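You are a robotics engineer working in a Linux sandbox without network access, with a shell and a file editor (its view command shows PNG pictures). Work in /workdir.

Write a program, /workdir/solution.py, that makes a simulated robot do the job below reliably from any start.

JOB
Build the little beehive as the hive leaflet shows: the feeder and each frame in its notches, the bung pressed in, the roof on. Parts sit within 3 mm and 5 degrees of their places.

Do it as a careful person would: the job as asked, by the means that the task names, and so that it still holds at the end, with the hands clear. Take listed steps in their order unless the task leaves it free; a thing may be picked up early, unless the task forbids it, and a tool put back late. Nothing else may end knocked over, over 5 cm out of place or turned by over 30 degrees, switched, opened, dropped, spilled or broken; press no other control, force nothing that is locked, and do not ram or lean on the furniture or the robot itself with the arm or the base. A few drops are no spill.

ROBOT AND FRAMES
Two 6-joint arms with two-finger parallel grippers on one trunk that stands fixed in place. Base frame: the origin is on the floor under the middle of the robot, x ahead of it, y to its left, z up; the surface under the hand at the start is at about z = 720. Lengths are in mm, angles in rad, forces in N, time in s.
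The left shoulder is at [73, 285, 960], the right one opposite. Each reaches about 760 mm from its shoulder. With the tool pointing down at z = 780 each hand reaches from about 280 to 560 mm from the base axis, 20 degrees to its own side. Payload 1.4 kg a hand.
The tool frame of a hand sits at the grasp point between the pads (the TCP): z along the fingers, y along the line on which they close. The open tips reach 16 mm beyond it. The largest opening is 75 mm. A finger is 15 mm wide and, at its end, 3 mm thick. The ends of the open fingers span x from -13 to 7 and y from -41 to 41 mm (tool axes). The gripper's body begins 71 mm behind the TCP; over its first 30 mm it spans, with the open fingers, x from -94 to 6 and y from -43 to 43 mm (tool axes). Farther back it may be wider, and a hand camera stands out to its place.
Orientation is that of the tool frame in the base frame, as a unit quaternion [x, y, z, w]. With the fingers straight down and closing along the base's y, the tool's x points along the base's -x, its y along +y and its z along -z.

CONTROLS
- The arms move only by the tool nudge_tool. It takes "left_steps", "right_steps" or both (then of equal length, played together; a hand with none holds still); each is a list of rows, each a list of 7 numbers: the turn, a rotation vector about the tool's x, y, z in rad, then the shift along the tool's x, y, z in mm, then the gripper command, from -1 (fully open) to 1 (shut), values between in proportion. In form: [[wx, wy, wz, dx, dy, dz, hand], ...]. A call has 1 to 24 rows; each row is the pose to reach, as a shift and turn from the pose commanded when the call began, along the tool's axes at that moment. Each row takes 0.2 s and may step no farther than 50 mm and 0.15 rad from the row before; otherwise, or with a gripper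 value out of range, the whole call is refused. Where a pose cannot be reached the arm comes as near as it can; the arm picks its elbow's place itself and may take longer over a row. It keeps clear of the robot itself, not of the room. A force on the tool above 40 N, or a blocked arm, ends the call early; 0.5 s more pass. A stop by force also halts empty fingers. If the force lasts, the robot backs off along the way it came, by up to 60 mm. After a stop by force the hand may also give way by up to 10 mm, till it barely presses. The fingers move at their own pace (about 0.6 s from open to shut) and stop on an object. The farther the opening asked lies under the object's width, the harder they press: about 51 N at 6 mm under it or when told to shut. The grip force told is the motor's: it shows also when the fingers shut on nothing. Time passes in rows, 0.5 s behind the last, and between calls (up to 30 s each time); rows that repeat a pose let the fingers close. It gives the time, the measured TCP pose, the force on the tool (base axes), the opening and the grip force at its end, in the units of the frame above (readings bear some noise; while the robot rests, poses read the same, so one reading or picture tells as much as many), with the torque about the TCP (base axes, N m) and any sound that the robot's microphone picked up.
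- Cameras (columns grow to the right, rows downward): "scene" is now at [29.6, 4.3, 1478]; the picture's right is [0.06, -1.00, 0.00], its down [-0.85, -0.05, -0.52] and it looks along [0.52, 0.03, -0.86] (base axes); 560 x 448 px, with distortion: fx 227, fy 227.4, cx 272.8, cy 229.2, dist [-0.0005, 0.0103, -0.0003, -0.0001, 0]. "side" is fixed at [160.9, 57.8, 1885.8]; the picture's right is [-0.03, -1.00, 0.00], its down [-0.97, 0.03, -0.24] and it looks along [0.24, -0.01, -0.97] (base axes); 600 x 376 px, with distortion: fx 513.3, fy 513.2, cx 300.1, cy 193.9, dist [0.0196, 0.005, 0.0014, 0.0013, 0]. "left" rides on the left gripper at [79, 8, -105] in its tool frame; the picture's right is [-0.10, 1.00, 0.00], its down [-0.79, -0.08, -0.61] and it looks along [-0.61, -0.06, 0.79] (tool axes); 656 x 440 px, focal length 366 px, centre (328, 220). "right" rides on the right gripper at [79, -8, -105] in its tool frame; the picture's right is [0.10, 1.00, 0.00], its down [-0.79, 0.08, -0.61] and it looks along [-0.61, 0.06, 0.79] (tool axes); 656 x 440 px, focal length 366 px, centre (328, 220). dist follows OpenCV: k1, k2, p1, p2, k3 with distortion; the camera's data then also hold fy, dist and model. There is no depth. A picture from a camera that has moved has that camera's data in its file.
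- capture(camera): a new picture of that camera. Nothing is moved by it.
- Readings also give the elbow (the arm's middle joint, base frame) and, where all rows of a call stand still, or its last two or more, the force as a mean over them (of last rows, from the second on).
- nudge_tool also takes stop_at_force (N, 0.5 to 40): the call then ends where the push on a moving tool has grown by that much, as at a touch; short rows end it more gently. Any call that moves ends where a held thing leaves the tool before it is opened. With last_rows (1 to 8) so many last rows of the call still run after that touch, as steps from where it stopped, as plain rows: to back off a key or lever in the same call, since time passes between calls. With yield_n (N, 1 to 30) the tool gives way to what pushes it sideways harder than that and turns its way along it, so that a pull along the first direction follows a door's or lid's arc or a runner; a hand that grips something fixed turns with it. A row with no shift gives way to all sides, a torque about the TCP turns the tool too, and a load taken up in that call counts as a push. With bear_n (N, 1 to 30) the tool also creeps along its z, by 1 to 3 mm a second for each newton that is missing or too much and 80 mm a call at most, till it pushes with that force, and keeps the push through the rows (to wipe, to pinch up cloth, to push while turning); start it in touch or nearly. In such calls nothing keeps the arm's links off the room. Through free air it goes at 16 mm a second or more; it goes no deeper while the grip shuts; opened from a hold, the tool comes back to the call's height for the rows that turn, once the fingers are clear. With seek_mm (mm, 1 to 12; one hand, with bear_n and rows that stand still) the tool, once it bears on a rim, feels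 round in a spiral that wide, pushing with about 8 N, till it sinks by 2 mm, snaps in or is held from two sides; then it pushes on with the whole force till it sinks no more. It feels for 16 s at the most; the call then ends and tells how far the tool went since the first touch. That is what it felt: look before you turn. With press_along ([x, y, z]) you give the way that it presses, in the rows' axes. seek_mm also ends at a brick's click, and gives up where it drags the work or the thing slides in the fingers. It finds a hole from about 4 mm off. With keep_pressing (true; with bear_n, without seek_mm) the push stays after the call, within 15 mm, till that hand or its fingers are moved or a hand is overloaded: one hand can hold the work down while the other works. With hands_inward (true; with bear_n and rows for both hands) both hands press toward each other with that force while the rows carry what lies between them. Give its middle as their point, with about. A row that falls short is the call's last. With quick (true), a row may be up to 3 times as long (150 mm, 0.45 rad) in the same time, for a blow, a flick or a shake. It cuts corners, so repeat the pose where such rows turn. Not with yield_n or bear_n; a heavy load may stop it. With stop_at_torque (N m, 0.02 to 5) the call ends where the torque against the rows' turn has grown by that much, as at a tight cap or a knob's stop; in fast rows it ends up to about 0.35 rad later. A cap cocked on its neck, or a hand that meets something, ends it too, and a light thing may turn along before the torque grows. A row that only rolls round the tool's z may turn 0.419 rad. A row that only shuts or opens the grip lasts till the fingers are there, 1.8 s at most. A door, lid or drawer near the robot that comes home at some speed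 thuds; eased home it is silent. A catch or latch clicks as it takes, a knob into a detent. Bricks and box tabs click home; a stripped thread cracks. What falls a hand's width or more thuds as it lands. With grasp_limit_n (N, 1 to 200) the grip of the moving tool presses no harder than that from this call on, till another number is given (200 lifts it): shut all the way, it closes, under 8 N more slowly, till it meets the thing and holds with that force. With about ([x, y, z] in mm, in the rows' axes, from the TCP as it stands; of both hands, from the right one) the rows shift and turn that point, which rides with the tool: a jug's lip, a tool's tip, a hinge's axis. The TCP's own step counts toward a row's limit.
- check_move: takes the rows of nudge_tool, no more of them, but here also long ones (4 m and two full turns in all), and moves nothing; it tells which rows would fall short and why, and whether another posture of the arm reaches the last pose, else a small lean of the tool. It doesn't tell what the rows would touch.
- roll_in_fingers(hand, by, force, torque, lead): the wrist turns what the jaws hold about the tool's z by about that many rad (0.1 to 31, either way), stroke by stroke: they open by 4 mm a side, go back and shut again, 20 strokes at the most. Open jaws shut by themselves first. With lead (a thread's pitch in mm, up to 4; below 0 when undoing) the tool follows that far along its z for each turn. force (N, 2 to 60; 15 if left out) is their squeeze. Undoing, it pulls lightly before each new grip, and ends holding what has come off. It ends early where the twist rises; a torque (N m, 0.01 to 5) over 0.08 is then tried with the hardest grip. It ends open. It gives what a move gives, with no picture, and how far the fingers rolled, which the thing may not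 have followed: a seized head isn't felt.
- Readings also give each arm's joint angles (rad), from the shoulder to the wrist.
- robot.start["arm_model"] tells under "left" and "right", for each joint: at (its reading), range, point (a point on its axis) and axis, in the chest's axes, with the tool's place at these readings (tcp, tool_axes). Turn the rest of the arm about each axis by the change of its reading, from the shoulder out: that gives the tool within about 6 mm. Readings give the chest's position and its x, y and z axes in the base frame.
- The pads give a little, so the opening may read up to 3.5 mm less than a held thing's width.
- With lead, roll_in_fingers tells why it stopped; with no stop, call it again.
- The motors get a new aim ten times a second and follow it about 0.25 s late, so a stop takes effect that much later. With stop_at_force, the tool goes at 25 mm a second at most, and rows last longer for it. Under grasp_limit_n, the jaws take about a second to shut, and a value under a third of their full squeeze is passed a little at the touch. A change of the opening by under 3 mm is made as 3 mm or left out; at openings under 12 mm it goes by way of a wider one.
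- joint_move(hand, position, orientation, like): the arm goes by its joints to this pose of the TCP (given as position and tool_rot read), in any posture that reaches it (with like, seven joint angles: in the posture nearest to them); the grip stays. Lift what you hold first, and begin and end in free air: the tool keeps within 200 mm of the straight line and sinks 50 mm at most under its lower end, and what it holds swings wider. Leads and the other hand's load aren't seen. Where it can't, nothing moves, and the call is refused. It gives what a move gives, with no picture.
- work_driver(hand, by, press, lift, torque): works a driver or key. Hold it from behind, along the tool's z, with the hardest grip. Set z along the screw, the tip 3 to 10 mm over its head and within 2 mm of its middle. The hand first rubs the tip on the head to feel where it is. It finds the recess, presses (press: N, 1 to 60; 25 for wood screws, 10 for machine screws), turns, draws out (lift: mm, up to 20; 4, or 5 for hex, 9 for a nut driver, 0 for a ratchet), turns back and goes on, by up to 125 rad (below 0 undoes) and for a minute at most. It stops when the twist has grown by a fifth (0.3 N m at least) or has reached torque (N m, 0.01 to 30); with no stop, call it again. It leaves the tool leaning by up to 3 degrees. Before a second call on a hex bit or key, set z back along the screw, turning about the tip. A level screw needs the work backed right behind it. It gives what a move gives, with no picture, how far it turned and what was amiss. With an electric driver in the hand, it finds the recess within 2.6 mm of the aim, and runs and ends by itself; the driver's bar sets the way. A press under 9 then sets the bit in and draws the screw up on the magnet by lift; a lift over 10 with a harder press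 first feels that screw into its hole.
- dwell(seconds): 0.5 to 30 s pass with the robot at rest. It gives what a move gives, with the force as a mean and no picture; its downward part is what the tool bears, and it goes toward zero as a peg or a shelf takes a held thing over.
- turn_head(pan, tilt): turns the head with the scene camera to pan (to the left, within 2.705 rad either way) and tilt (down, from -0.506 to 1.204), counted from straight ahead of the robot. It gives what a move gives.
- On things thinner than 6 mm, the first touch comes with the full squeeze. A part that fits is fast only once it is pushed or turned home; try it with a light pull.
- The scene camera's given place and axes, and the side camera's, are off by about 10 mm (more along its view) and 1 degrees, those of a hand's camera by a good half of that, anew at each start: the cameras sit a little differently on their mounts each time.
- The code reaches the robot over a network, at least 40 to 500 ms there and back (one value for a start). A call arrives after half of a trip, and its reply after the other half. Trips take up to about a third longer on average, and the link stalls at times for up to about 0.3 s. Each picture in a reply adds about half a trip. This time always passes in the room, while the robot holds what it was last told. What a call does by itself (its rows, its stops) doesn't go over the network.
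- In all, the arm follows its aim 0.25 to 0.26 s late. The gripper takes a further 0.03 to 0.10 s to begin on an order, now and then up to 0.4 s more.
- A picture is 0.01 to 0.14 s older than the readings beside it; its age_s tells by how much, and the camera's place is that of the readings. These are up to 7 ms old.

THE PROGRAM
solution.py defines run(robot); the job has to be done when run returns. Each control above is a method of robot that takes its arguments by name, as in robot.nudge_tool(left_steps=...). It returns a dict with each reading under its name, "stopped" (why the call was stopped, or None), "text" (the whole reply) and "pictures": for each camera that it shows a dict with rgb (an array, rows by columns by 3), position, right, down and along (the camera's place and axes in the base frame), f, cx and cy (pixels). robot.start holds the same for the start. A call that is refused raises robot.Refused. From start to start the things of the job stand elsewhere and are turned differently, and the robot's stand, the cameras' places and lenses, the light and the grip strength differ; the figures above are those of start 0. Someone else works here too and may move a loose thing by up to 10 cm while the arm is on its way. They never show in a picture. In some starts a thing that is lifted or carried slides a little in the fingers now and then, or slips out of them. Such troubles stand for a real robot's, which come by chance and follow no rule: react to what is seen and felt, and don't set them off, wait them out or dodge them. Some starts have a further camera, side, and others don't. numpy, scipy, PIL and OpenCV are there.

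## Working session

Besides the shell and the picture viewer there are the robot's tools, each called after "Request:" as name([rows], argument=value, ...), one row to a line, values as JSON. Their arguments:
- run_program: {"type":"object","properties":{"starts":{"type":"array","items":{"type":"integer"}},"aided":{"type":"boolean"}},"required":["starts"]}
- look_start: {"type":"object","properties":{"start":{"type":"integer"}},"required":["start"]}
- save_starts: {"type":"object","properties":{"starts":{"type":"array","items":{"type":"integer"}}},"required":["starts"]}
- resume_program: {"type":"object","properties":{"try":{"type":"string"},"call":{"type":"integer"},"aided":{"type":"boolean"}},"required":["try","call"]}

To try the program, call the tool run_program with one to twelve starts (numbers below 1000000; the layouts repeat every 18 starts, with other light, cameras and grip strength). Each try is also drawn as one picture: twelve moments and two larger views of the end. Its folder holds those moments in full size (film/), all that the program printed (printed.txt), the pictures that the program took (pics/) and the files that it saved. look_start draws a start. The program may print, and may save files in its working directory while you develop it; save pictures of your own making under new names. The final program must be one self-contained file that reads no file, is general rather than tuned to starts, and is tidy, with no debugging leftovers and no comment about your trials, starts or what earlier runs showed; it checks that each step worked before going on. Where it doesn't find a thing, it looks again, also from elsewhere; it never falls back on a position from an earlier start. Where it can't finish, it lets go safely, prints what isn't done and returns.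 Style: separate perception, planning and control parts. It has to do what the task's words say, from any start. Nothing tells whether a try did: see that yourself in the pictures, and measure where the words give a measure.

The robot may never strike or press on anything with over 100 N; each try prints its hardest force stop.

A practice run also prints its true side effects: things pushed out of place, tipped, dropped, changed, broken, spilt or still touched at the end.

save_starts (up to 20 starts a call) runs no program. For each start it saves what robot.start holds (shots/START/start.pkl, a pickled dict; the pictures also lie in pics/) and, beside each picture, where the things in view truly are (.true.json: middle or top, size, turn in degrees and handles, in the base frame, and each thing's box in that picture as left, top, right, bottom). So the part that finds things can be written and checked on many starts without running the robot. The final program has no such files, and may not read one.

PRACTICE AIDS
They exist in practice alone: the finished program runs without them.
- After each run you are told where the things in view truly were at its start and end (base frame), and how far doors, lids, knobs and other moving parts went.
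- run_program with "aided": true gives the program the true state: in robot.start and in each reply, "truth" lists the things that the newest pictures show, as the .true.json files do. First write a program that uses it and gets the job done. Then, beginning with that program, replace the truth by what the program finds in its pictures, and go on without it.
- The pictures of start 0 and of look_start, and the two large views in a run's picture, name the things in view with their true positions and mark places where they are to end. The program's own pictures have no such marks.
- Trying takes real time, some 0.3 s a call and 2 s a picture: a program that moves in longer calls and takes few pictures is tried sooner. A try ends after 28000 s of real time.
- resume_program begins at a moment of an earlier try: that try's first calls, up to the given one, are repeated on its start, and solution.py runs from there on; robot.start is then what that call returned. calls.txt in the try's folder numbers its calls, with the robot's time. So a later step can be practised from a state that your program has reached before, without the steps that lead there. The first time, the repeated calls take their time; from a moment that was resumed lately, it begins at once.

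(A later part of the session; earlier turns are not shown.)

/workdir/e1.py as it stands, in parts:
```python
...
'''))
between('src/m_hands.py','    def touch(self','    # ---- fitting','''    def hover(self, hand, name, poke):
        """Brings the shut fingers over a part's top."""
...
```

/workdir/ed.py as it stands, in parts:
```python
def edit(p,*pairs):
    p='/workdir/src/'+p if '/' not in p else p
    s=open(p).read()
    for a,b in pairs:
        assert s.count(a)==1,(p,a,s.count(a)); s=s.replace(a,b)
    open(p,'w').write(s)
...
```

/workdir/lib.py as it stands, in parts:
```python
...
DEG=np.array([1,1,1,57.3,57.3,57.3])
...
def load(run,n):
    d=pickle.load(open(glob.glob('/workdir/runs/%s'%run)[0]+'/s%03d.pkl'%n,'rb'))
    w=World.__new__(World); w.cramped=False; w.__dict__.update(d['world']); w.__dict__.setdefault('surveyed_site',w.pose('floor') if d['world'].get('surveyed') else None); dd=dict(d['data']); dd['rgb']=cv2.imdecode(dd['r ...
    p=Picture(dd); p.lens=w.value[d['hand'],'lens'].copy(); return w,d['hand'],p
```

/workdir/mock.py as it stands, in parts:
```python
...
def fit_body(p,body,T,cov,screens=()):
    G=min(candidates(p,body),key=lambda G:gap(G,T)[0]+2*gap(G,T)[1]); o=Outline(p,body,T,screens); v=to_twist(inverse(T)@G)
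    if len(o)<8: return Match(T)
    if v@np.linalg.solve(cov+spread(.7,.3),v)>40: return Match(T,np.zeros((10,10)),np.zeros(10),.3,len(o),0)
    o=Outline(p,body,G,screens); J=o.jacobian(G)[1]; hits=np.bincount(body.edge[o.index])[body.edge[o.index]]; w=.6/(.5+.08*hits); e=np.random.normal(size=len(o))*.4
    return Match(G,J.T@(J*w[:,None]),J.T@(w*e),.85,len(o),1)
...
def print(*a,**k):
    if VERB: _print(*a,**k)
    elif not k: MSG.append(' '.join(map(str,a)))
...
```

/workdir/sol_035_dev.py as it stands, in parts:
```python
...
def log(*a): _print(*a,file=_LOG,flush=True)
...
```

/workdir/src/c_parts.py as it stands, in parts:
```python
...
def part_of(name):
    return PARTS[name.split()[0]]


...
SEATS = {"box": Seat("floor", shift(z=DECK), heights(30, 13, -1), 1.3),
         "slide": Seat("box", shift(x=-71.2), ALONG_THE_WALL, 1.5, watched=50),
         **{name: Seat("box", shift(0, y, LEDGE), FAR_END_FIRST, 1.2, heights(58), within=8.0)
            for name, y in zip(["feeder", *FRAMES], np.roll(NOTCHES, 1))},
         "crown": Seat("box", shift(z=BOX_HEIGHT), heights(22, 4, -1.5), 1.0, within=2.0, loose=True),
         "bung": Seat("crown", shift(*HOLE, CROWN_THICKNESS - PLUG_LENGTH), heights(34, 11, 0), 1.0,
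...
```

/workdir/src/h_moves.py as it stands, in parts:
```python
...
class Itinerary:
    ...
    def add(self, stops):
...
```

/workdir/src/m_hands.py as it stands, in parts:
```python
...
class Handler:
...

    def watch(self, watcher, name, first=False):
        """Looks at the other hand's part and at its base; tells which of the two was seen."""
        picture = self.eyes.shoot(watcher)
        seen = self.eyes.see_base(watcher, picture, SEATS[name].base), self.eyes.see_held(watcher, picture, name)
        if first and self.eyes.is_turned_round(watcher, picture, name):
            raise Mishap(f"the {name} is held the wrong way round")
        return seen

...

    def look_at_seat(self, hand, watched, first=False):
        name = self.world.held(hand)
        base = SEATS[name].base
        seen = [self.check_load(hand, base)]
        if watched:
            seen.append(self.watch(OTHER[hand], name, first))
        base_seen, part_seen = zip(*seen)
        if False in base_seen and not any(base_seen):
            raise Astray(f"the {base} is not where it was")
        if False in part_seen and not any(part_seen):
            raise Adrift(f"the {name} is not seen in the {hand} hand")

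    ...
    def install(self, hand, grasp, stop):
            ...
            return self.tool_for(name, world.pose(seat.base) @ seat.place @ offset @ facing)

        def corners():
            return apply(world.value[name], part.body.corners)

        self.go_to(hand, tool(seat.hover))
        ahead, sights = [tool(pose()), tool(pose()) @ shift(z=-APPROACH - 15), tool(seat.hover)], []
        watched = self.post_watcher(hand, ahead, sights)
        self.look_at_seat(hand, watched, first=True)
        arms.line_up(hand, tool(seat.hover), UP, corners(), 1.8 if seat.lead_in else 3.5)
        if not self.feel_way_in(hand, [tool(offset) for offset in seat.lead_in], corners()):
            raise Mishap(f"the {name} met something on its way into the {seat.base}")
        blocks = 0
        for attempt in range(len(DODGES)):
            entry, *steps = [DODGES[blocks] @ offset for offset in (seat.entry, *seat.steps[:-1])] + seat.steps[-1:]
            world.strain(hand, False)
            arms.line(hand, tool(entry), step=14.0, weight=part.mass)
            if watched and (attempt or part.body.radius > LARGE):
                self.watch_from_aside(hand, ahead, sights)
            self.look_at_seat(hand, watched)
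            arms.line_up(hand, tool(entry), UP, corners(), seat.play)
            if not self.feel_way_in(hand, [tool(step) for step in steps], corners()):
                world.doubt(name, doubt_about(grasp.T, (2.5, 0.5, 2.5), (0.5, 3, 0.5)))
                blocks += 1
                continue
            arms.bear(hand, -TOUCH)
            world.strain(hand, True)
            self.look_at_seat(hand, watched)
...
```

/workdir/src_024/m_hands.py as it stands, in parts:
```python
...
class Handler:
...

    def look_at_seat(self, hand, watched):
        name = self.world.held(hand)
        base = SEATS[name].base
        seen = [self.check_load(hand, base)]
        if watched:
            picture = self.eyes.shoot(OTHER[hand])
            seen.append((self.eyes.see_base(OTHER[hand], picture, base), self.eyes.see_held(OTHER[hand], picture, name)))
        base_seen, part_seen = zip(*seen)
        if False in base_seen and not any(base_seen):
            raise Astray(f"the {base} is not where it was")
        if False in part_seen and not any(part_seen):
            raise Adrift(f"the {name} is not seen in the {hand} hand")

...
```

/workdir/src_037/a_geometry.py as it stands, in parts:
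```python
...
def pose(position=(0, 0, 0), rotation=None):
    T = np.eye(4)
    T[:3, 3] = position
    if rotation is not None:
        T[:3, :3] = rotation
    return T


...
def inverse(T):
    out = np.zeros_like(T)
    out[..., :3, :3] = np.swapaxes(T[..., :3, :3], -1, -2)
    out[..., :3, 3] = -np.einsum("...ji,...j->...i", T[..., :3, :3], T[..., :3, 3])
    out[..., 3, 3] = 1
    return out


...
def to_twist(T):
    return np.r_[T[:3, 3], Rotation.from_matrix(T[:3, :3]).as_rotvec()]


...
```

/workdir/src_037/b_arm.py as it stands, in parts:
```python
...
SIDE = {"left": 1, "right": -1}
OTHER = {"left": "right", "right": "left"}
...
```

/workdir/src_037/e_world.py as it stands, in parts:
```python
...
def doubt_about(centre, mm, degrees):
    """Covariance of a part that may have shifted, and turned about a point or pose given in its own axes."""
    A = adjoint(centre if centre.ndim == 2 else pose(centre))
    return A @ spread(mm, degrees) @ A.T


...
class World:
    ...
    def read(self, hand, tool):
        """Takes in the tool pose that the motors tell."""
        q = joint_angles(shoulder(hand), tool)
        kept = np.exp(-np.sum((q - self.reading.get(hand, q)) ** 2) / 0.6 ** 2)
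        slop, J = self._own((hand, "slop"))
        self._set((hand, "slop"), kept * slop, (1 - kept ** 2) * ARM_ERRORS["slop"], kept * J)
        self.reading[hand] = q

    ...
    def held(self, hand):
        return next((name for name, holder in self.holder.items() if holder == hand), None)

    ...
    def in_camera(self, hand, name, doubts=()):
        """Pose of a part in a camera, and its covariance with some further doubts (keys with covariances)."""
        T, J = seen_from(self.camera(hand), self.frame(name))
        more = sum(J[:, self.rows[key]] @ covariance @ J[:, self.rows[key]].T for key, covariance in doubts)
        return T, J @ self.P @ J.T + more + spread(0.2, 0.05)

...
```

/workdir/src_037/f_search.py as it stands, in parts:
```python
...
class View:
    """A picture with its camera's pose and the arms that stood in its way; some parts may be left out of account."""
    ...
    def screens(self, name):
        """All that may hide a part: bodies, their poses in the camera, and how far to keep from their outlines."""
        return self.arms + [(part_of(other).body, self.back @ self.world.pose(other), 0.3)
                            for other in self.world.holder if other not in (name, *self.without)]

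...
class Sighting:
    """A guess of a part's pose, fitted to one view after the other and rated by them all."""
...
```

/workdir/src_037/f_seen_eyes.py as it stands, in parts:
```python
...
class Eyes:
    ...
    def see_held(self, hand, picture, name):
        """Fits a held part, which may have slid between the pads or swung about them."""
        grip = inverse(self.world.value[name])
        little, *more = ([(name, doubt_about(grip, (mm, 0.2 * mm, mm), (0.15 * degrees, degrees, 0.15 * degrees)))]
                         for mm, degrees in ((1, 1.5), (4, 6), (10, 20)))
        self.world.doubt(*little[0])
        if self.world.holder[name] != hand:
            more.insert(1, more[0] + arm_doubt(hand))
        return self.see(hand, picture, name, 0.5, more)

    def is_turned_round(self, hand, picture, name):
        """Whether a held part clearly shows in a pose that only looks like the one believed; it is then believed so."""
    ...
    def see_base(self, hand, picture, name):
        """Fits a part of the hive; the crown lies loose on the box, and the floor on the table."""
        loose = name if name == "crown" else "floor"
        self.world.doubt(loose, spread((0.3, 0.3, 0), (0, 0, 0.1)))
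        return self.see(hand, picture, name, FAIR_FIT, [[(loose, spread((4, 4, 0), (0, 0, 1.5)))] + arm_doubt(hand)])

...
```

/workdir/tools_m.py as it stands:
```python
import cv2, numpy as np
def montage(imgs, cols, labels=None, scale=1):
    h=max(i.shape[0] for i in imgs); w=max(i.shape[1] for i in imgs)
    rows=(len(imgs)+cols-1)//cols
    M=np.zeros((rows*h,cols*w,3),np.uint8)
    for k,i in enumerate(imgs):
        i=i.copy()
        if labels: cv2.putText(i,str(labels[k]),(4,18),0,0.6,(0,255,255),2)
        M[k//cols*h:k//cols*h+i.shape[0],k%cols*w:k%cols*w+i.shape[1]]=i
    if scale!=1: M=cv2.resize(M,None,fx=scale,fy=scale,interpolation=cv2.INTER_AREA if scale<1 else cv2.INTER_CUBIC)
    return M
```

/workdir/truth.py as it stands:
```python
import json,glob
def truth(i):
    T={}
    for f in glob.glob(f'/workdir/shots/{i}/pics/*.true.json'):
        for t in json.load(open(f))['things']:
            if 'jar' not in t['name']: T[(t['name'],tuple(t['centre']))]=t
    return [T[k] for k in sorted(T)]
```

View /workdir/v/out.png

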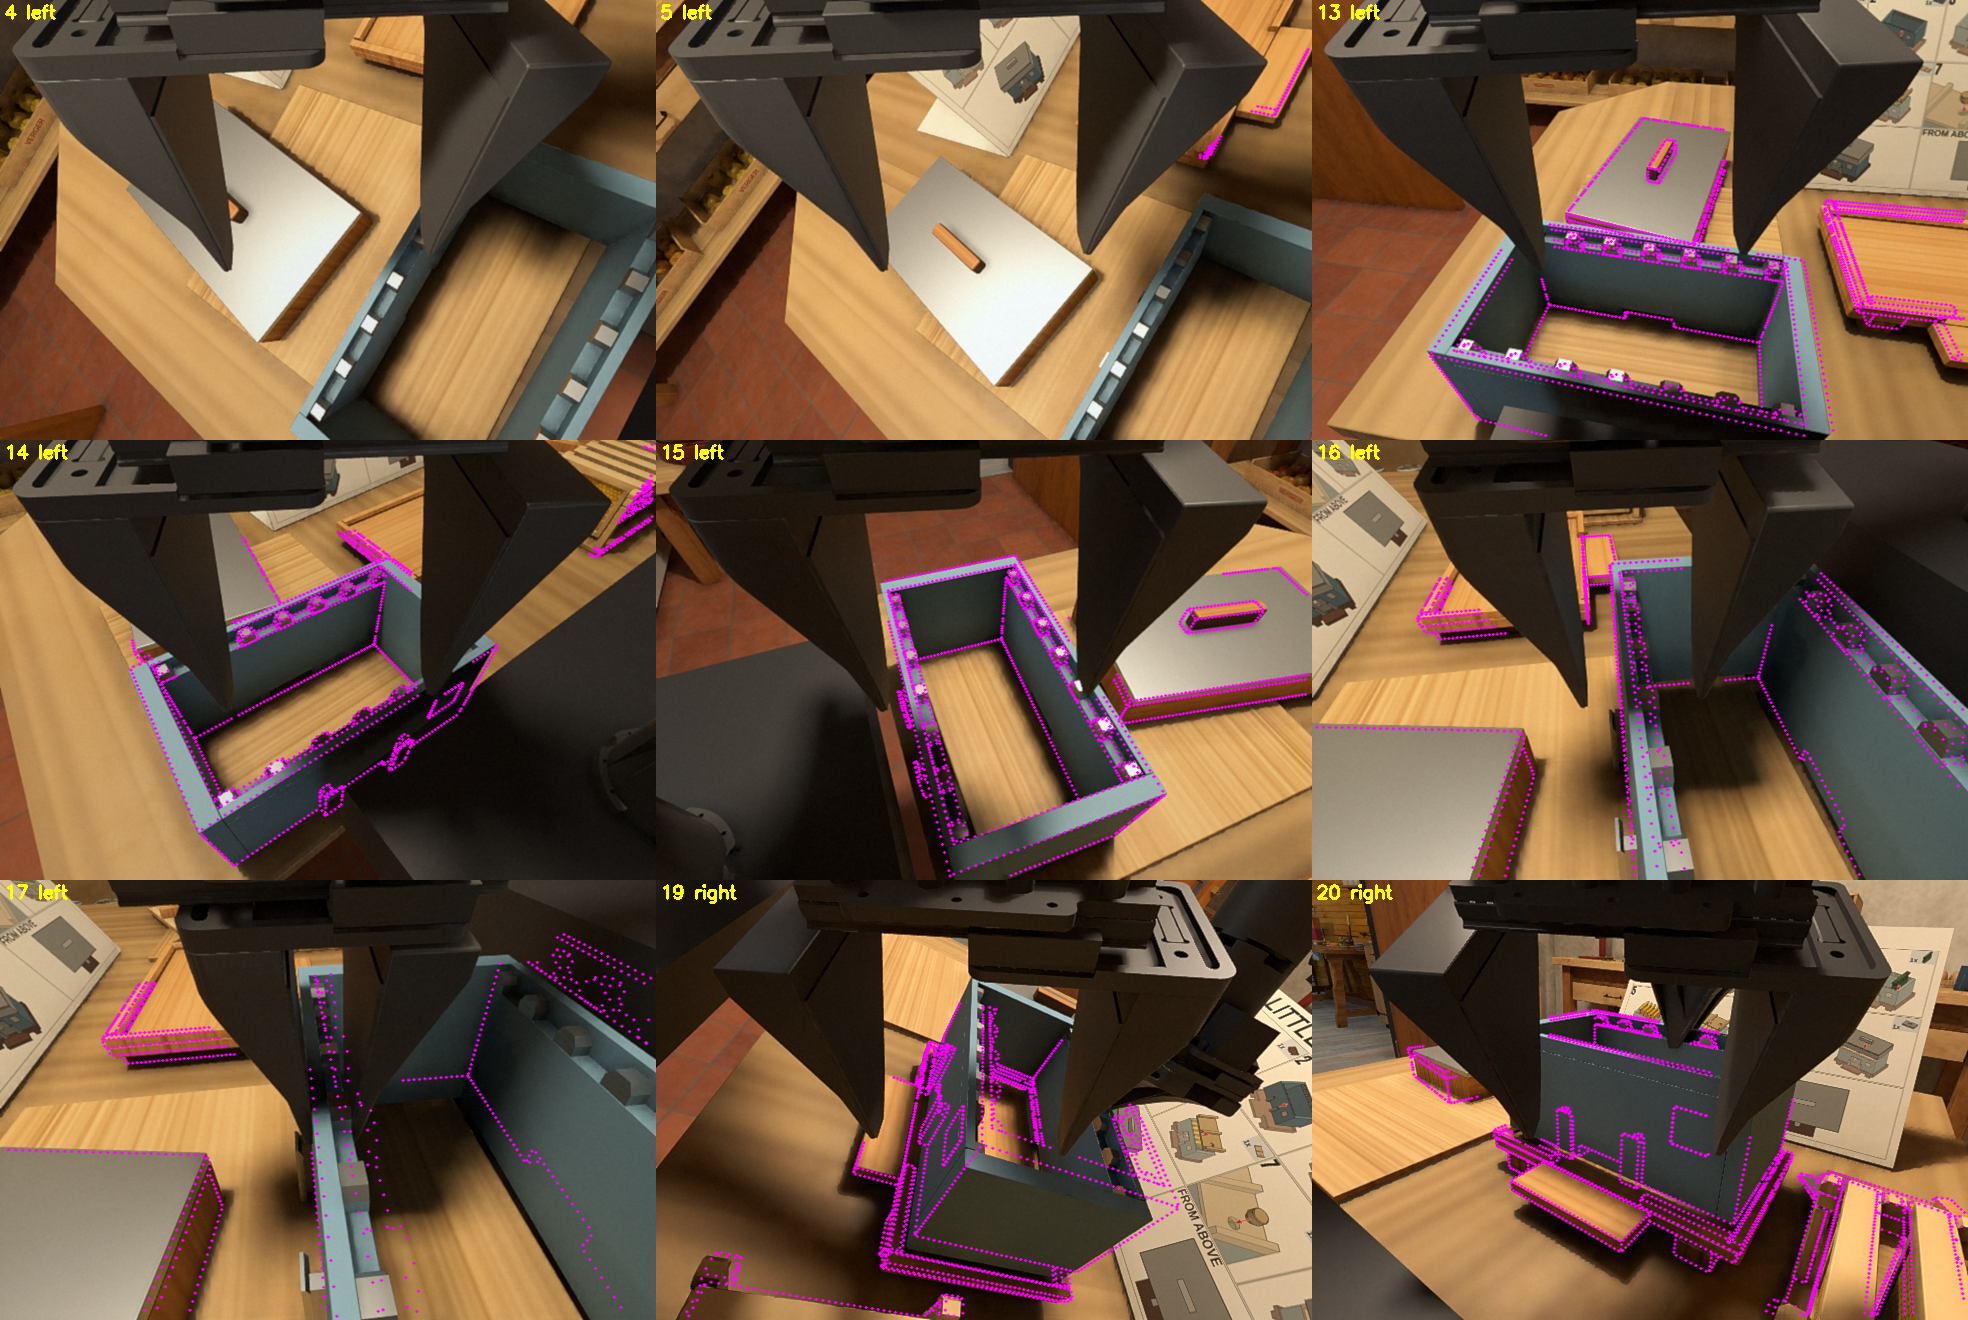

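```bash
cd /workdir; export OMP_NUM_THREADS=1 OPENBLAS_NUM_THREADS=1; cat > q9.py <<'E'
from lib import *
import re
for d in sorted(glob.glob('runs/03[578]_start*')):
    run=d.split('/')[1]; out={}
    L=open(d+'/log.txt').read().split('\n')
    for i,l in enumerate(L):
        m=re.match(r'shot (\d+) (\w+)',l)
        if not m or not re.match(r'   see (floor|box) ',L[i+1]) or not re.match(r'   see (box|crown|slide) ',L[i+2]): continue
        w,h,p=load(run,int(m[1])); name=w.held(OTHER[h])
        if not name or name!=L[i+2].split()[1]: continue
        e=Eyes(None,w); e.see_base(h,p,SEATS[name].base); e.see_held(h,p,name); part=part_of(name)
        view,doubt,turns=View(w,h,p),doubt_about(part.body.middle,3,2),[pose(),*part.lookalikes]
        W=[Sighting(name,w.pose(name)@T,doubt).add(view).weight for T in turns]
        out.setdefault(name,[]).append('%d'%(max(W[1:])-W[0]))
    print(run,*['%s: %s |'%(k,' '.join(v)) for k,v in out.items()],flush=True)
E
timeout 570 python q9.py
```

```text
035_start126 box: -48 -64 -40 | slide: -7 -5 -8 | crown: -2 -2 -2 -11 -3 0 |
035_start128 box: -89 -76 -93 | slide: -10 -7 -8 | crown: -1 0 0 0 -1 -1 0 0 -3 -1 -1 0 -2 8 2 -1 3 0 |
035_start130 box: -58 -46 -56 | slide: -10 -10 -9 | crown: -3 2 3 0 0 -3 -1 |
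035_start132 box: -84 -63 -84 | slide: -10 -11 -12 | crown: -4 -2 -4 |
035_start136 box: -54 -51 -48 | slide: -11 -9 -10 | crown: -12 -10 -3 |
035_start143 box: -72 -64 -71 | slide: -9 -7 -8 | crown: -3 -5 -6 -3 -5 -3 -4 -5 -3 -3 -3 -4 |
037_start145 box: -80 -64 -84 | slide: -9 -8 -8 | crown: -5 -2 5 |
037_start147 box: -48 -57 -47 | slide: -14 -12 -14 | crown: -8 -8 -11 |
037_start149 box: -57 -61 -57 | slide: -6 -6 -8 | crown: 1 -1 8 1 0 0 0 0 0 0 0 1 1 -9 -1 -1 |
037_start152 box: -79 -69 -76 | slide: -7 -8 -11 | crown: 0 3 0 |
037_start155 box: -60 -60 -55 -60 -65 | slide: -28 -10 -9 -11 | crown: -3 -5 -4 |
037_start160 box: -74 -71 -65 | slide: -11 -9 -4 | crown: -11 -11 -9 |
038_start169 box: -57 -75 -53 -50 | slide: -12 -8 -7 | crown: 2 -5 0 0 -12 -6 -12 -13 |
038_start171 box: -35 -67 -50 -48 | slide: -16 -2 -6 | crown: 0 3 -8 -5 -4 -4 -9 -10 -5 -8 |
038_start174 box: 21 38 18 25 19 25 19 22 17 31 20 21 0 18 29 19 38 24 22 28 -49 -50 -47 -37 | slide: -35 | crown: 1 -5 1 0 0 0 5 -8 -1 1 |
038_start175 box: -46 -58 -53 -36 | slide: -4 -30 | crown: -12 -2 -10 -11 |
038_start176 box: -60 -75 -60 -52 | slide: -8 -8 -9 | crown: 0 -1 -1 -1 |
038_start177 box: -25 -24 -13 -24 | slide: -6 -2 -1 | crown: 0 0 2 0 |
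```

```bash
cd /workdir; export OMP_NUM_THREADS=1 OPENBLAS_NUM_THREADS=1; python - <<'E'
from lib import *
for n in (17,18,19,20,21,22,23,24,30):
    w,h,p=load('038_start174',n); G=inverse(w.value['box']); print(n,h,G[:3,3],Rotation.from_matrix(G[:3,:3]).as_euler('xyz',degrees=True),w.pose('box')[:3,3],w.load['left'][0])
E
sed -n 40,58p runs/038_start174/trace.txt | cut -c1-170 | head -0; awk '$1>=41 && $1<=53' runs/038_start174/trace.txt | cut -c1-170; awk '/^PRINT Trouble: the box did/{f=1} /^PLAN slide/{f=0} f' runs/038_start174/log.txt | cut -c1-170 | grep -v line_up; sed -n '/^class Match/,$p' src/d_match.py
```

```text
17 left [59.55  0.61 76.16] [180.    11.97  90.  ] [250.36 383.53 755.57] 0.35
18 left [59.1   1.19 78.43] [179.68  12.66  89.93] [408.47  53.21 783.22] 0.35
19 right [59.08  0.71 79.28] [179.84  11.95  90.02] [408.7   52.77 782.16] 0.35
20 right [58.79  1.45 91.5 ] [-179.13   11.59   89.93] [409.95  54.22 762.81] 0.35
21 left [58.72  1.33 91.75] [-179.08   11.28   89.97] [409.82  53.83 762.38] 0.35
22 right [ 59.58   3.35 100.75] [-179.91   11.89   90.07] [409.62  51.98 761.13] 0.35
23 right [ 59.51   2.72 100.23] [-179.87   11.94   90.07] [407.17  54.68 757.89] 0.35
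24 left [ 59.14   3.5  101.51] [179.84  11.94  90.07] [407.05  53.69 756.52] 0.35
30 left [ 59.91   3.77 101.37] [-179.44   12.1    90.39] [410.28  54.96 756.58] 0.35
41 l 4 t228.1 [315.7 386.4 822.8] lead [-0.9 -1.7 -1.5] [-0.2  0.2 -0.1] F [ 0.4 -0.4  0.6] w 42.0 0.0 
42 l 4 t229.6 [314.2 382.6 807.8] lead [ 0.3 -1.5 -2. ] [-0.3  0.2  0.1] F [-0.3  0.1  1.3] w 42.0 0.0 
43 l 3 t231.1 [315.  381.9 806.9] lead [-0.5 -0.8 -1.1] [-0.3  0.2  0.1] F [-0.8  0.   0.9] w 13.8 58.4 
44 l 3 t232.3 [318.8 383.6 832.9] lead [-3.7 -0.7 -0.4] [ 0.3  0.7 -0.6] F [ 2.5 -1.4  2.8] w 14.0 57.6 
46 l 13 t238.6 [ 458.2  250.6 1024.7] lead [ 5.6 -0.7 18.4] [-0.5 -3.7 -0.4] F [ 4.1  0.1 -1.8] w 13.9 57.6 
47 l 10 t241.4 [473.2  44.7 865.1] lead [-0.6 -1.4  7.6] [-0.7 -0.2 -0. ] F [-8.2  5.7 -5.1] w 13.9 57.9 
48 r 13 t244.9 [325.3 -91.5 920.6] lead [-0.8 -0.3 -0.9] [-0.6  0.2  0.2] F [1.5 1.6 2.7] w 75.0 0.0 
51 l 2 t253.1 [474.4  47.2 883.3] lead [-1.4 -2.1  8.9] [-0.6 -0.3 -0.1] F [-9.1  5.8 -5.8] w 13.9 58.1 
52 l 2 t254.1 [474.9  43.8 866.2] lead [-1.6 -1.8  7.7] [-0.6 -0.   0.1] F [ 0.1  0.1 -3.4] w 13.9 58.1 
53 r 11 t257.2 [239.3 -49.8 880.7] lead [-1.6  0.9  1.4] [ 0.2 -0.2  0.2] F [ 1.4  2.6 -0.8] w 75.0 0.1 
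PRINT Trouble: the box did not go into its place.
  fingers left 0 13.9 58.4 [0.4, 0.1, 4.4]
  misfit box [2.8 6.9 0.3] sd [0.9 1.7 1.  0.5 0.2 0.3] [ 3.6 -0.6 35.7]
  go right [ 270.  -417.8 1233.5] call 147
PLAN box ['l w13 t12 a0 @[60.  2. 93.]']
  go left [470.5  58.3 876. ] call 148
  go right [321.  -85.8 923.9] call 149
shot 48 left call 150 t 445 real 2059 cpu 293 mem 579
   see floor True 0.67/0.61 n203 [-1.1  1.  -0.1  0.1  0.1 -0.2]
   see box True 0.79 n418 [ 0.1  0.  -0.   0.   0.  -0. ]
shot 49 right call 151 t 445 real 2065 cpu 294 mem 579
   see floor True 0.78/0.78 n594 [-0.8  0.4  0.2  0.   0.   0.2]
   see box True 0.68/0.68/0.68/0.68 n600 [-0.7  0.8 -0.2  0.2 -0.  -0.1]
  TURNED box
PRINT Trouble: the box is held the wrong way round.
  fingers left 0 13.9 58.3 [0.7, -1.0, -2.9]
  misfit box [  8.2  26.3 179.9] sd [3.5 3.6 3.  2.  2.  2. ] [-0.2  1.2 54.8]
  go right [ 268.4 -417.7 1235.7] call 154
PLAN box ['l~ w13 t72 a0 @[-60.  -2.  93.]', 'r w13 t36 a0 @[60. -0. 69.]']
  go left [ 357.    55.2 1048.8] call 155
shot 50 left call 156 t 462 real 2137 cpu 299 mem 579
   see box True 0.75/0.75/0.75 n486 [-0.3  0.7  0.4  0.2  0.   0.1]
  go right [ 323.3  -62.7 1030.5] call 158
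shot 51 right call 159 t 479 real 2231 cpu 311 mem 579
   see box True 0.82 n476 [ 1.9  0.8  0.9  0.6 -0.2  0.4]
  fingers right 0 13.8 57.8 [0.4, 1.2, -0.1]
  bear 0.0 [ 356.8   54.2 1047.7] [0.9, -0.2, -0.4] call 166
  bear 0.35 [ 375.5  -64.5 1031.6] [0.9, 2.2, -4.4] call 167
  fingers left 34 33.8 0.0 [-0.6, 0.0, -0.3]
shot 52 right call 170 t 493 real 2317 cpu 312 mem 579
   see box True 0.73/0.73/0.73 n324 [ 0.3 -0.1  0.3 -0.  -0.2  0.2]
PLAN box ['r w13 t36 a0 @[59. -1. 69.]']
  go left [ 191.7  505.6 1235.2] call 172
  go right [471.2  48.  859.8] call 174
  go left [283.7 139.4 951.7] call 175
shot 53 right call 176 t 510 real 2405 cpu 315 mem 579
   see floor True 0.90 n96 [ 2.1 -1.2 -0.3 -0.1 -0.1 -0.2]
   see box True 0.81 n323 [ 0.2 -0.3  0.1  0.  -0.1 -0. ]
shot 54 left call 177 t 510 real 2411 cpu 316 mem 579
   see floor True 0.80 n660 [-1.  -0.9 -0.1  0.   0.1 -0.1]
   see box True 0.79 n464 [ 1.2 -1.2 -0.6 -0.   0.1  0.1]
  go left [323.6 232.4 909.6] call 180
shot 55 left call 181 t 517 real 2441 cpu 317 mem 579
   see floor True 0.76/0.75 n468 [0.3 1.  0.7 0.  0.  0.1]
   see box True 0.79 n548 [-0.  -0.8 -0.2  0.   0.2 -0.1]
  go left [282.5 140.4 949.5] call 182
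shot 56 right call 183 t 521 real 2464 cpu 319 mem 579
   see floor True 0.94 n76 [-0.2 -0.1 -0.2 -0.   0.   0. ]
   see box True 0.78 n323 [ 0.1  0.9  0.4 -0.  -0.2 -0.1]
shot 57 left call 184 t 521 real 2471 cpu 320 mem 579
   see floor True 0.79 n529 [-0.2 -0.7 -0.4  0.   0.  -0.1]
   see box True 0.78/0.77/0.78/0.77 n499 [ 0.2 -0.4 -0.4 -0.1  0.2  0.1]
  feel True [1.1 2.5] [0.1, 0.0, -3.0] call 186
  bear -0.15 [469.4  49.1 826.9] [-3.8, -1.3, 0.6] call 187
shot 58 right call 188 t 529 real 2502 cpu 323 mem 579
   see floor True 0.92 n103 [ 0.5  0.2  0.1  0.1 -0.1  0.1]
   see box True 0.77/0.75/0.75 n331 [ 0.2  0.3  0.2  0.1 -0.1 -0.1]
shot 59 left call 189 t 529 real 2518 cpu 325 mem 579
   see floor True 0.78 n559 [ 0.   0.1  0.   0.  -0.  -0. ]
   see box True 0.76/0.75/0.76/0.76 n482 [-0.1  0.2 -0.7  0.   0.   0.3]
  misfit box [0.9 0.5 0.1] sd [0.3 0.4 0.4 0.2 0.2 0.1] [-0.2 -0.7 29.9]
  bear 0.0 [469.3  49.  825.4] [-8.8, -4.6, -1.6] call 190
  fingers right 42 41.8 0.3 [0.2, 0.1, -0.3]
  misfit box [1.  0.4 0.1] sd [1.6 1.6 1.3 1.  1.  1. ] [ 0.1 -0.8 29.8]
shot 60 left call 193 t 538 real 2547 cpu 327 mem 579
   see floor True 0.79 n557 [ 0.   0.1  0.1 -0.  -0.  -0. ]
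   see box True 0.77/0.77 n549 [-0.2  0.1 -0.1  0.  -0.   0.2]
shot 61 right call 194 t 538 real 2553 cpu 328 mem 579
   see floor True 0.92 n107 [ 0.5  0.3  0.4  0.1 -0.1 -0. ]
   see box True 0.82 n534 [-0.  -0.2  0.5  0.1 -0.1 -0.2]
  misfit box [0.9 0.5 0.1] sd [0.2 0.3 0.3 0.1 0.1 0.1] [-0.1 -0.7 29.9]
  misfit box [0.9 0.5 0.1] sd [0.2 0.3 0.3 0.1 0.1 0.1] [-0.1 -0.7 29.9]
  misfit box [0.9 0.5 0.1] sd [0.2 0.3 0.3 0.1 0.1 0.1] [-0.1 -0.7 29.9]
  misfit slide [228.1 -14.5  16.3] sd [3.  2.9 2.9 1.  1.  1.2] [  92.  -173.3  -18.8]
class Match:
    """A fitted pose in the camera, what the picture alone tells of it, how well it fits, and (as a covariance)
    how far off other poses lie that fit about as well."""

    def __init__(self, T, information=None, pull=None, score=0.0, count=0, merit=-np.inf):
        self.T, self.information, self.pull = T, information, pull
        self.score, self.count, self.merit = score, count, merit
        self.rivalry = np.zeros((6, 6))


def scatter_fit(picture, outline, T, covariance):
    """Twists of T that fit best, found by running many starts to their nearest edges at once."""
    J = outline.jacobian(T)[1][:, :6]
    root = np.linalg.cholesky(covariance)
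    spreads = np.linalg.svd(J @ root, compute_uv=False) / np.sqrt(len(J))
    starts = int(np.clip(40 * np.prod(np.maximum(spreads / 3, 1)), 60, 800))
    twists = np.random.default_rng(0).normal(size=(starts, 6)) @ root.T * 1.2
    twists[0] = 0
    prior, bins = np.linalg.inv(covariance), direction_bins(outline.normals)
    pairs = (J[:, :, None] * J[:, None]).reshape(-1, 36)
    widest = np.clip(0.6 * np.linalg.norm(spreads), 1.5, 8)
    for step, sigma in enumerate(np.r_[widest, np.geomspace(widest, 1.3, 9), 1.1]):
        poses = np.tile(np.eye(4), (len(twists), 1, 1))
        poses[:, :3, :3], poses[:, :3, 3] = Rotation.from_rotvec(twists[:, 3:]).as_matrix(), twists[:, :3]
        pixels = picture.project(apply(T @ poses, outline.points))
        way, strength = picture.nearest_edge(pixels, bins)
        error = (way * outline.normals).sum(-1)
        weight = strength * np.exp(-(error ** 2 + 0.2 * (way ** 2).sum(-1)) / (2.4 * sigma ** 2))
        weight *= picture.inside(pixels, 0)
        merit = 0.3 * weight.sum(1) - 0.5 * np.einsum("ki,ij,kj->k", twists, prior, twists)
        noise = 8 * sigma
        H = (weight @ pairs).reshape(-1, 6, 6) / noise + prior
        twists = twists + 1.3 * np.linalg.solve(H, ((weight * error) @ J / noise - twists @ prior)[..., None])[..., 0]
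        if step in (3, 5, 7):
            twists = twists[np.argsort(-merit)[:max(8, len(twists) // 2)]]
    best = []
    for twist in twists[np.argsort(-merit)]:
        if len(best) < 3 and all(np.sqrt(np.mean((J @ (twist - other)) ** 2)) > 1.0 for other in best):
            best.append(twist)
    return best


def polish_fit(picture, body, T, expected, covariance, screens):
    """Sub-pixel fit from T on, held near the expected pose by its covariance."""
    prior = np.linalg.inv(covariance)
    for step, sigma in enumerate((2.0, 1.5, 1.2, 1.0, 1.0, 0.8, 0.8)):
        if step in (0, 3):
            outline = Outline(picture, body, T, screens)
            if len(outline) < 8:
                return Match(T)
        pixels, J = outline.jacobian(T)
        error, weight, score = picture.edge_offsets(pixels, outline.normals, sigma)
        hits = np.bincount(body.edge[outline.index], weight)[body.edge[outline.index]]
        weight = weight / (0.5 + 0.12 * hits)
        information, pull = J.T @ (J * weight[:, None]), J.T @ (weight * error)
        off = to_twist(inverse(expected) @ T)
        match = Match(T, information, pull, score.mean(), len(outline),
                      0.3 * (score - 0.3).sum() - 0.5 * off @ prior @ off)
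        T = T @ from_twist(1.2 * np.linalg.solve(information[:6, :6] + prior, pull[:6] - prior @ off))
    return match


def fit_body(picture, body, T, covariance, screens=()):
    """Best fit of the body near the pose T (in the camera), whose twist has this covariance.

    Close parallel edges make for false fits next to the true one, so the search hops on from the best so far."""
    fits, best, scatter = [], Match(T), covariance
    for _ in range(3):
        outline = Outline(picture, body, best.T, screens)
        if len(outline) > 300:
            outline = Outline(picture, body, best.T, screens, spacing=4.0 * len(outline) / 260)
        if len(outline) < 8:
            break
        J = outline.jacobian(best.T)[1][:, :6]
        if fits:
            scatter = np.linalg.inv(np.linalg.inv(covariance) / 2 + J.T @ J / len(J) / HOP ** 2)
        fits += [polish_fit(picture, body, best.T @ from_twist(twist), T, covariance, screens)
                 for twist in scatter_fit(picture, outline, best.T, scatter)
                 if not fits or np.sqrt(np.mean((J @ twist) ** 2)) > 0.7]
        before, best = best, max(fits, key=lambda match: match.merit)
        if not best.count or best.merit < before.merit + 0.5 or best.score > 0.87:
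            break
    if best.count:
        odds = np.exp([(match.merit - best.merit) / (1.5 + 0.006 * best.count) for match in fits])
        twists = np.array([to_twist(inverse(best.T) @ match.T) for match in fits])
        farther = np.r_[body.middle - inverse(best.T)[:3, 3], 0, 0, 0] * (SMALL / body.radius) ** 2
        best.rivalry = twists.T @ (twists * odds[:, None]) / odds.sum() + np.outer(farther, farther)
    return best
```

```bash
cd /workdir; export OMP_NUM_THREADS=1 OPENBLAS_NUM_THREADS=1; cat > q10.py <<'E'
from lib import *
import re
t0=time.time(); N=0
for d in ['runs/038_start174']+[d for d in sorted(glob.glob('runs/03[578]_start*'))[::-1] if '174' not in d]:
    run=d.split('/')[1]; L=open(d+'/log.txt').read().split('\n'); n0=N
    for i,l in enumerate(L):
        m=re.match(r'shot (\d+) (\w+)',l)
        if not m: continue
        for x in L[i+1:i+3]:
            s=re.match(r'   see (\w+(?: \d)?) (True|False) ([\d./]+) n',x)
            if x.startswith('shot'): break
            if not s: continue
            sc=list(map(float,s[3].split('/')))
            if len(sc)<3 or max(sc)>=0.76: continue
            w,h,p=load(run,int(m[1])); name=s[1]
            if w.holder.get(name) not in SIDE: continue
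            N+=1; grip=inverse(w.value[name]); body=part_of(name).body
            mt=fit_body(p,body,*w.in_camera(h,name,[(name,doubt_about(grip,(18,1,18),(0.5,3,0.5)))]),View(w,h,p).screens(name))
            if mt.count and mt.score-6/mt.count>max(sc[0],.5)+0.04:
                print(run,m[1],name,sc,'wide %.2f n%d'%(mt.score,mt.count),to_twist(inverse(w.in_camera(h,name)[0])@mt.T)*DEG,x[-36:],flush=True)
    print(run,N-n0,'%.0fs'%(time.time()-t0),flush=True)
E
timeout 500 python q10.py
```

```text
038_start174 17 box [0.55, 0.56, 0.51] wide 0.77 n415 [ -0.56  -2.96 -24.37  -0.04   0.29  -0.01] n313 [-0.3 -0.5 -2.3  0.7  0.5  0.1]
038_start174 18 box [0.58, 0.58, 0.6] wide 0.79 n416 [  0.01  -3.67 -22.71  -0.8   -0.3   -0.08] n313 [ 0.3 -0.4 -1.1 -0.8 -0.2 -0.1]
038_start174 19 box [0.57, 0.7, 0.7, 0.7] wide 0.71 n632 [  0.29   1.52 -21.45  -0.03  -0.41   0.35]   1.3   0.6 -21.4  -0.   -0.5   0.2]
038_start174 74 slide [0.71, 0.72, 0.72] wide 0.89 n137 [-0.04 -0.08  0.15 -0.07 -0.06 -0.03] n179 [-0.3 -0.1  0.2 -0.   0.1 -0. ]
038_start174 40 46s
038_start177 25 69s
038_start176 31 slide [0.61, 0.64, 0.64] wide 0.73 n151 [-1.05 -0.04 -0.37 -0.11 -0.01  0.36] n159 [-1.2  0.   0.2 -0.2  0.5 -0.1]
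038_start176 6 75s
038_start175 24 box [0.43, 0.55, 0.68] wide 0.88 n386 [  0.21  -1.73 -24.3   -1.23  -0.12  -0.25]   0.2   5.6 -24.9  -1.5  -0.   -0. ]
038_start175 7 82s
038_start171 29 110s
038_start169 7 117s
037_start160 5 122s
037_start155 109 crown [0.66, 0.73, 0.68] wide 0.73 n304 [-1.32 -0.04  0.62 -0.18  0.36 -0.01] n304 [-1.4 -0.   0.7 -0.2  0.4  0. ]
037_start155 5 127s
037_start152 30 slide [0.62, 0.64, 0.66] wide 0.80 n132 [-2.44  0.13  0.35  0.05  1.31 -0.16] n176 [-3.   0.1  0.4  0.   1.6 -0.7]
037_start152 7 134s
037_start149 31 slide [0.6, 0.61, 0.61] wide 0.71 n150 [-1.65 -0.03  0.28 -0.18  0.68 -0.28] n178 [-1.9  0.   0.4 -0.2  0.8 -0.1]
037_start149 29 164s
037_start147 8 171s
037_start145 36 feeder [0.62, 0.72, 0.67] wide 0.73 n100 [ 2.79 -0.14 -0.31 -0.07 -0.08  0.36] n100 [ 2.7 -0.1 -0.2 -0.1 -0.   0.4]
037_start145 102 crown [0.57, 0.66, 0.62] wide 0.67 n280 [ 1.52 -0.64 -0.82 -0.24 -0.47 -0.33] n280 [ 1.5 -0.6 -0.8 -0.2 -0.5 -0.3]
037_start145 20 190s
035_start143 30 slide [0.57, 0.57, 0.7] wide 0.76 n91 [-0.95  0.11 -0.57  0.27 -0.5   0.4 ] n104 [ 0.6 -0.3  0.4 -0.2 -1.6 -0.9]
035_start143 110 crown [0.69, 0.73, 0.73] wide 0.75 n299 [-6.26 -1.44  1.47  0.29  0.39 -0.19] n311 [-0.7  0.   0.3 -0.1  0.2  0.2]
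035_start143 22 210s
035_start136 30 slide [0.54, 0.54, 0.54] wide 0.69 n125 [-0.35  0.23 -0.42  0.36 -0.62 -0.06] n156 [-0.2  0.2 -0.1  0.2 -0.6 -0.1]
035_start136 10 219s
035_start132 32 slide [0.68, 0.67, 0.67] wide 0.79 n120 [-1.19  0.05  0.07  0.01  0.87 -0.21] n140 [-1.2 -0.   0.2 -0.   0.8 -0.1]
035_start132 103 crown [0.68, 0.75, 0.75] wide 0.75 n308 [ 5.04 -1.01 -1.37 -0.43 -0.27 -0.27] n308 [ 5.1 -1.  -1.4 -0.4 -0.3 -0.3]
035_start132 12 230s
035_start130 18 247s
035_start128 137 crown [0.59, 0.66, 0.66] wide 0.65 n325 [-0.64  0.2  -0.19  0.02 -1.15 -0.17] n324 [-0.8  0.2 -0.2  0.  -1.  -0.2]
035_start128 141 crown [0.57, 0.63, 0.63] wide 0.63 n318 [-1.28  0.06 -0.59  0.08 -0.24  0.01] n318 [-1.2 -0.1 -0.6  0.1 -0.3  0. ]
035_start128 26 274s
035_start126 32 slide [0.67, 0.68, 0.68] wide 0.76 n181 [-1.15  0.01  0.02 -0.11  1.43 -0.42] n207 [-1.4  0.1  0.1 -0.1  1.4 -0.2]
035_start126 98 crown [0.62, 0.69, 0.67] wide 0.69 n294 [-1.17 -0.05  0.84 -0.11  0.04 -0.12] n294 [-1.1 -0.1  0.8 -0.1 -0.  -0.1]
035_start126 26 296s
```

```bash
cd /workdir; export OMP_NUM_THREADS=1 OPENBLAS_NUM_THREADS=1; rm -rf src_038; cp -r src src_038; python - <<'E'
from ed import *
edit('f_seen_eyes.py',('((1, 1.5), (4, 6), (10, 20)))','((1, 1.5), (4, 6), (10, 20), (18, 3)))'))
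edit('m_hands.py',
('def watch(self, watcher, name, first=False):','def watch(self, watcher, name):'),
('if first and self.eyes.is_turned_round','if part_of(name).lookalikes and self.eyes.is_turned_round'),
('def look_at_seat(self, hand, watched, first=False):','def look_at_seat(self, hand, watched):'),
('self.watch(OTHER[hand], name, first)','self.watch(OTHER[hand], name)'),
('self.look_at_seat(hand, watched, first=True)','self.look_at_seat(hand, watched)'))
E
python - <<'E'
from lib import *
for run,n in (('038_start174',17),('038_start175',24),('038_start174',20)):
    w,h,p=load(run,n); e=Eyes(None,w); t=time.time(); r=e.see_held(h,p,'box'); print(r,inverse(w.value['box'])[:3,3],time.time()-t)
print(e.is_turned_round(h,p,'box'))
E
for r in 174 175; do echo == $r; awk '/^PLAN roof/{f=1} f' runs/038_start$r/log.txt | grep -E "PLAN|PRINT|NOTE|search|feel|misfit" | cut -c1-200; done; grep -B6 -A32 "Trouble" runs/038_start175/log.txt | cut -c1-170 | grep -v line_up
```

```text
True [ 59.61   3.49 100.82] 3.0587716102600098
True [ 59.72   2.49 100.07] 2.451111078262329
True [58.75  1.12 91.99] 2.535036325454712
True
== 174
PLAN roof ['l w15 t14 a0 @[ 0.  0. 57.]']
  misfit roof [ 364.2 -117.8   87.3] sd [1.6 2.6 1.9 0.6 0.3 0.3] [119.  344.2 -24.5]
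PLAN roof ['l w15 t14 a0 @[ 0.  0. 57.]']
PLAN roof ['l w15 t15 a0 @[-0.  2. 58.]']
  NOTE 617 stopped in row 3 (left hand): the held thing left the tool; the commanded pose is now the measured one [] [-0.2, -0.2, 0.9] [0.2, -0.1, 0.4]
PRINT Trouble: the left arm was stopped in row 3 (left hand): the held thing left the tool; the commanded pose is now the measured one.
  search roof 0.79:235(538,390,758|85/0) 0.50:29(532,323,756|85/2) 0.58:14(411,48,889|1/1)
  misfit roof [ 362.5 -117.7   84.7] sd [2.9 3.  3.  1.  1.  0.9] [133.4 337.2 -24.7]
PLAN roof ['l w15 t14 a0 @[ 0.  0. 57.]']
  NOTE 629 stopped in row 4 (left hand): the held thing left the tool; the commanded pose is now the measured one [] [0.7, 0.7, -1.3] [0.9, -0.6, 0.7]
PRINT Trouble: the left arm was stopped in row 4 (left hand): the held thing left the tool; the commanded pose is now the measured one.
  search roof 0.86:229(538,391,758|85/0) 0.44:-5(584,330,763|175/0) 0.28:-7(409,52,878|0/0)
  misfit roof [ 362.9 -118.    84.5] sd [3.  3.1 3.1 1.  1.  0.9] [133.  337.8 -24.8]
PLAN roof ['l w15 t14 a0 @[ 0.  0. 57.]']
PLAN roof ['l w15 t14 a0 @[-0. -1. 57.]']
  feel True [2.1 2.7] [0.7, -0.8, -1.9] call 658
  misfit roof [1.  0.2 0.2] sd [1.1 0.6 0.7 0.3 0.3 0.2] [ 0.9 -0.  94.5]
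  misfit roof [2.5 1.4 0.2] sd [1.7 1.5 1.4 1.  1.  1. ] [ 1.7  1.9 95.4]
  misfit roof [ 1.2 -0.9  0.2] sd [0.6 0.5 0.5 0.2 0.2 0.2] [ 1.   0.6 93.6]
  misfit roof [ 1.2 -0.9  0.2] sd [0.6 0.5 0.5 0.2 0.2 0.2] [ 1.   0.6 93.6]
  misfit roof [ 1.2 -0.9  0.2] sd [0.6 0.5 0.5 0.2 0.2 0.2] [ 1.   0.6 93.6]
PRINT The hive is built.
== 175
PLAN roof ['l w15 t24 a0 @[ 0.  0. 57.]']
PLAN roof ['l w15 t24 a0 @[-0. -1. 57.]']
  feel True [1.1 1.7] [7.6, -4.1, 0.7] call 477
  misfit roof [ 2.9 -1.1  0.2] sd [0.8 0.6 0.9 0.3 0.3 0.2] [-3.1  0.6 93.4]
  misfit roof [ 3.2 -1.1  0.1] sd [1.6 1.5 1.5 1.1 1.  1. ] [-3.4 -0.  93. ]
  misfit roof [ 2.4 -1.9  0.2] sd [0.5 0.5 0.6 0.2 0.2 0.2] [-2.3  0.8 93. ]
  misfit roof [ 2.4 -1.9  0.2] sd [0.5 0.5 0.6 0.2 0.2 0.2] [-2.3  0.8 93. ]
  misfit roof [ 2.4 -1.9  0.2] sd [0.5 0.5 0.6 0.2 0.2 0.2] [-2.3  0.8 93. ]
PRINT The hive is built.
   see rack True 0.74/0.74 n563 [-0.1 -0.2  0.1  0.  -0.1  0.1]
   see frame 3 True 0.77/0.84 n133 [ 1.3  0.4 -2.7  0.5 -1.5 -0.2]
  fingers right 0 17.2 52.4 [1.0, 0.6, 1.5]
  NOTE 283 stopped in row 6 (right hand): the held thing left the tool; the commanded pose is now the measured one [] [-0.4, -0.4, -1.1] [-0.8, -1.0, -2.5]
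PRINT Trouble: the right arm was stopped in row 6 (right hand): the held thing left the tool; the commanded pose is now the measured one.
  fingers right 0 0.0 38.0 [0.4, -0.4, 1.1]
  go right [ 276.2 -417.5 1230.7] call 285
  go right [ 207.3 -249.3  966. ] call 286
shot 82 right call 287 t 855 real 3429 cpu 453 mem 771
   see rack True 0.75/0.76 n745 [ 0.8  1.3  0.5  0.2 -0.2  0.2]
  go right [ 295.5 -168.8  980.2] call 290
shot 83 right call 291 t 866 real 3463 cpu 455 mem 771
   see rack True 0.70/0.72 n631 [-1.  -1.2 -0.   0.   0.1 -0. ]
  search frame 3 0.94:193(302,-203,775|0/0) 0.57:67(245,-272,819|-91/93) 0.54:55(270,-268,827|76/89)
  misfit frame 3 [286.2 -35.6   1.6] sd [2.9 2.8 3.  1.  1.  0.9] [ -99.5 -251.2   55.8]
PLAN frame 3 ['r w18 t29 a0 @[34.  0.  0.]']
  go right [ 306.1 -203.8  861.6] call 292
shot 84 right call 293 t 879 real 3510 cpu 464 mem 771
   see rack True 0.75/0.78 n390 [-0.7  0.6  0.2 -0.  -0.   0.3]
   see frame 3 True 0.82 n139 [ 1.3  0.   0.4  0.2 -0.3  0.3]
  fingers right 0 17.2 51.6 [-0.9, -0.6, 0.1]
shot 85 right call 300 t 892 real 3555 cpu 466 mem 771
   see frame 3 True 0.88 n160 [ 1.2  0.1 -0.8 -0.1 -0.9 -0.4]
PLAN frame 3 ['r w18 t29 a0 @[32.  0.  0.]']
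  go right [438.6  58.5 947.2] call 301
  go left [278.9 182.1 967.2] call 302
shot 86 right call 303 t 902 real 3599 cpu 469 mem 771
   see box True 0.85 n260 [-0.7  0.7  0.6  0.1  0.   0.2]
   see frame 3 True 0.82 n161 [ 0.6 -0.1 -0.1  0.1  0.1  0.1]
shot 87 left call 304 t 902 real 3606 cpu 470 mem 771
   see box True 0.83 n517 [ 0.  -0.6  0.3  0.1 -0.   0.1]
   see frame 3 True 0.82 n207 [-1.3 -0.5  0.3 -0.   0.3 -0.1]
  lead True [ 0.9 -0.6] [1.2, 0.8, 0.4] call 306
shot 88 right call 308 t 910 real 3637 cpu 471 mem 771
```

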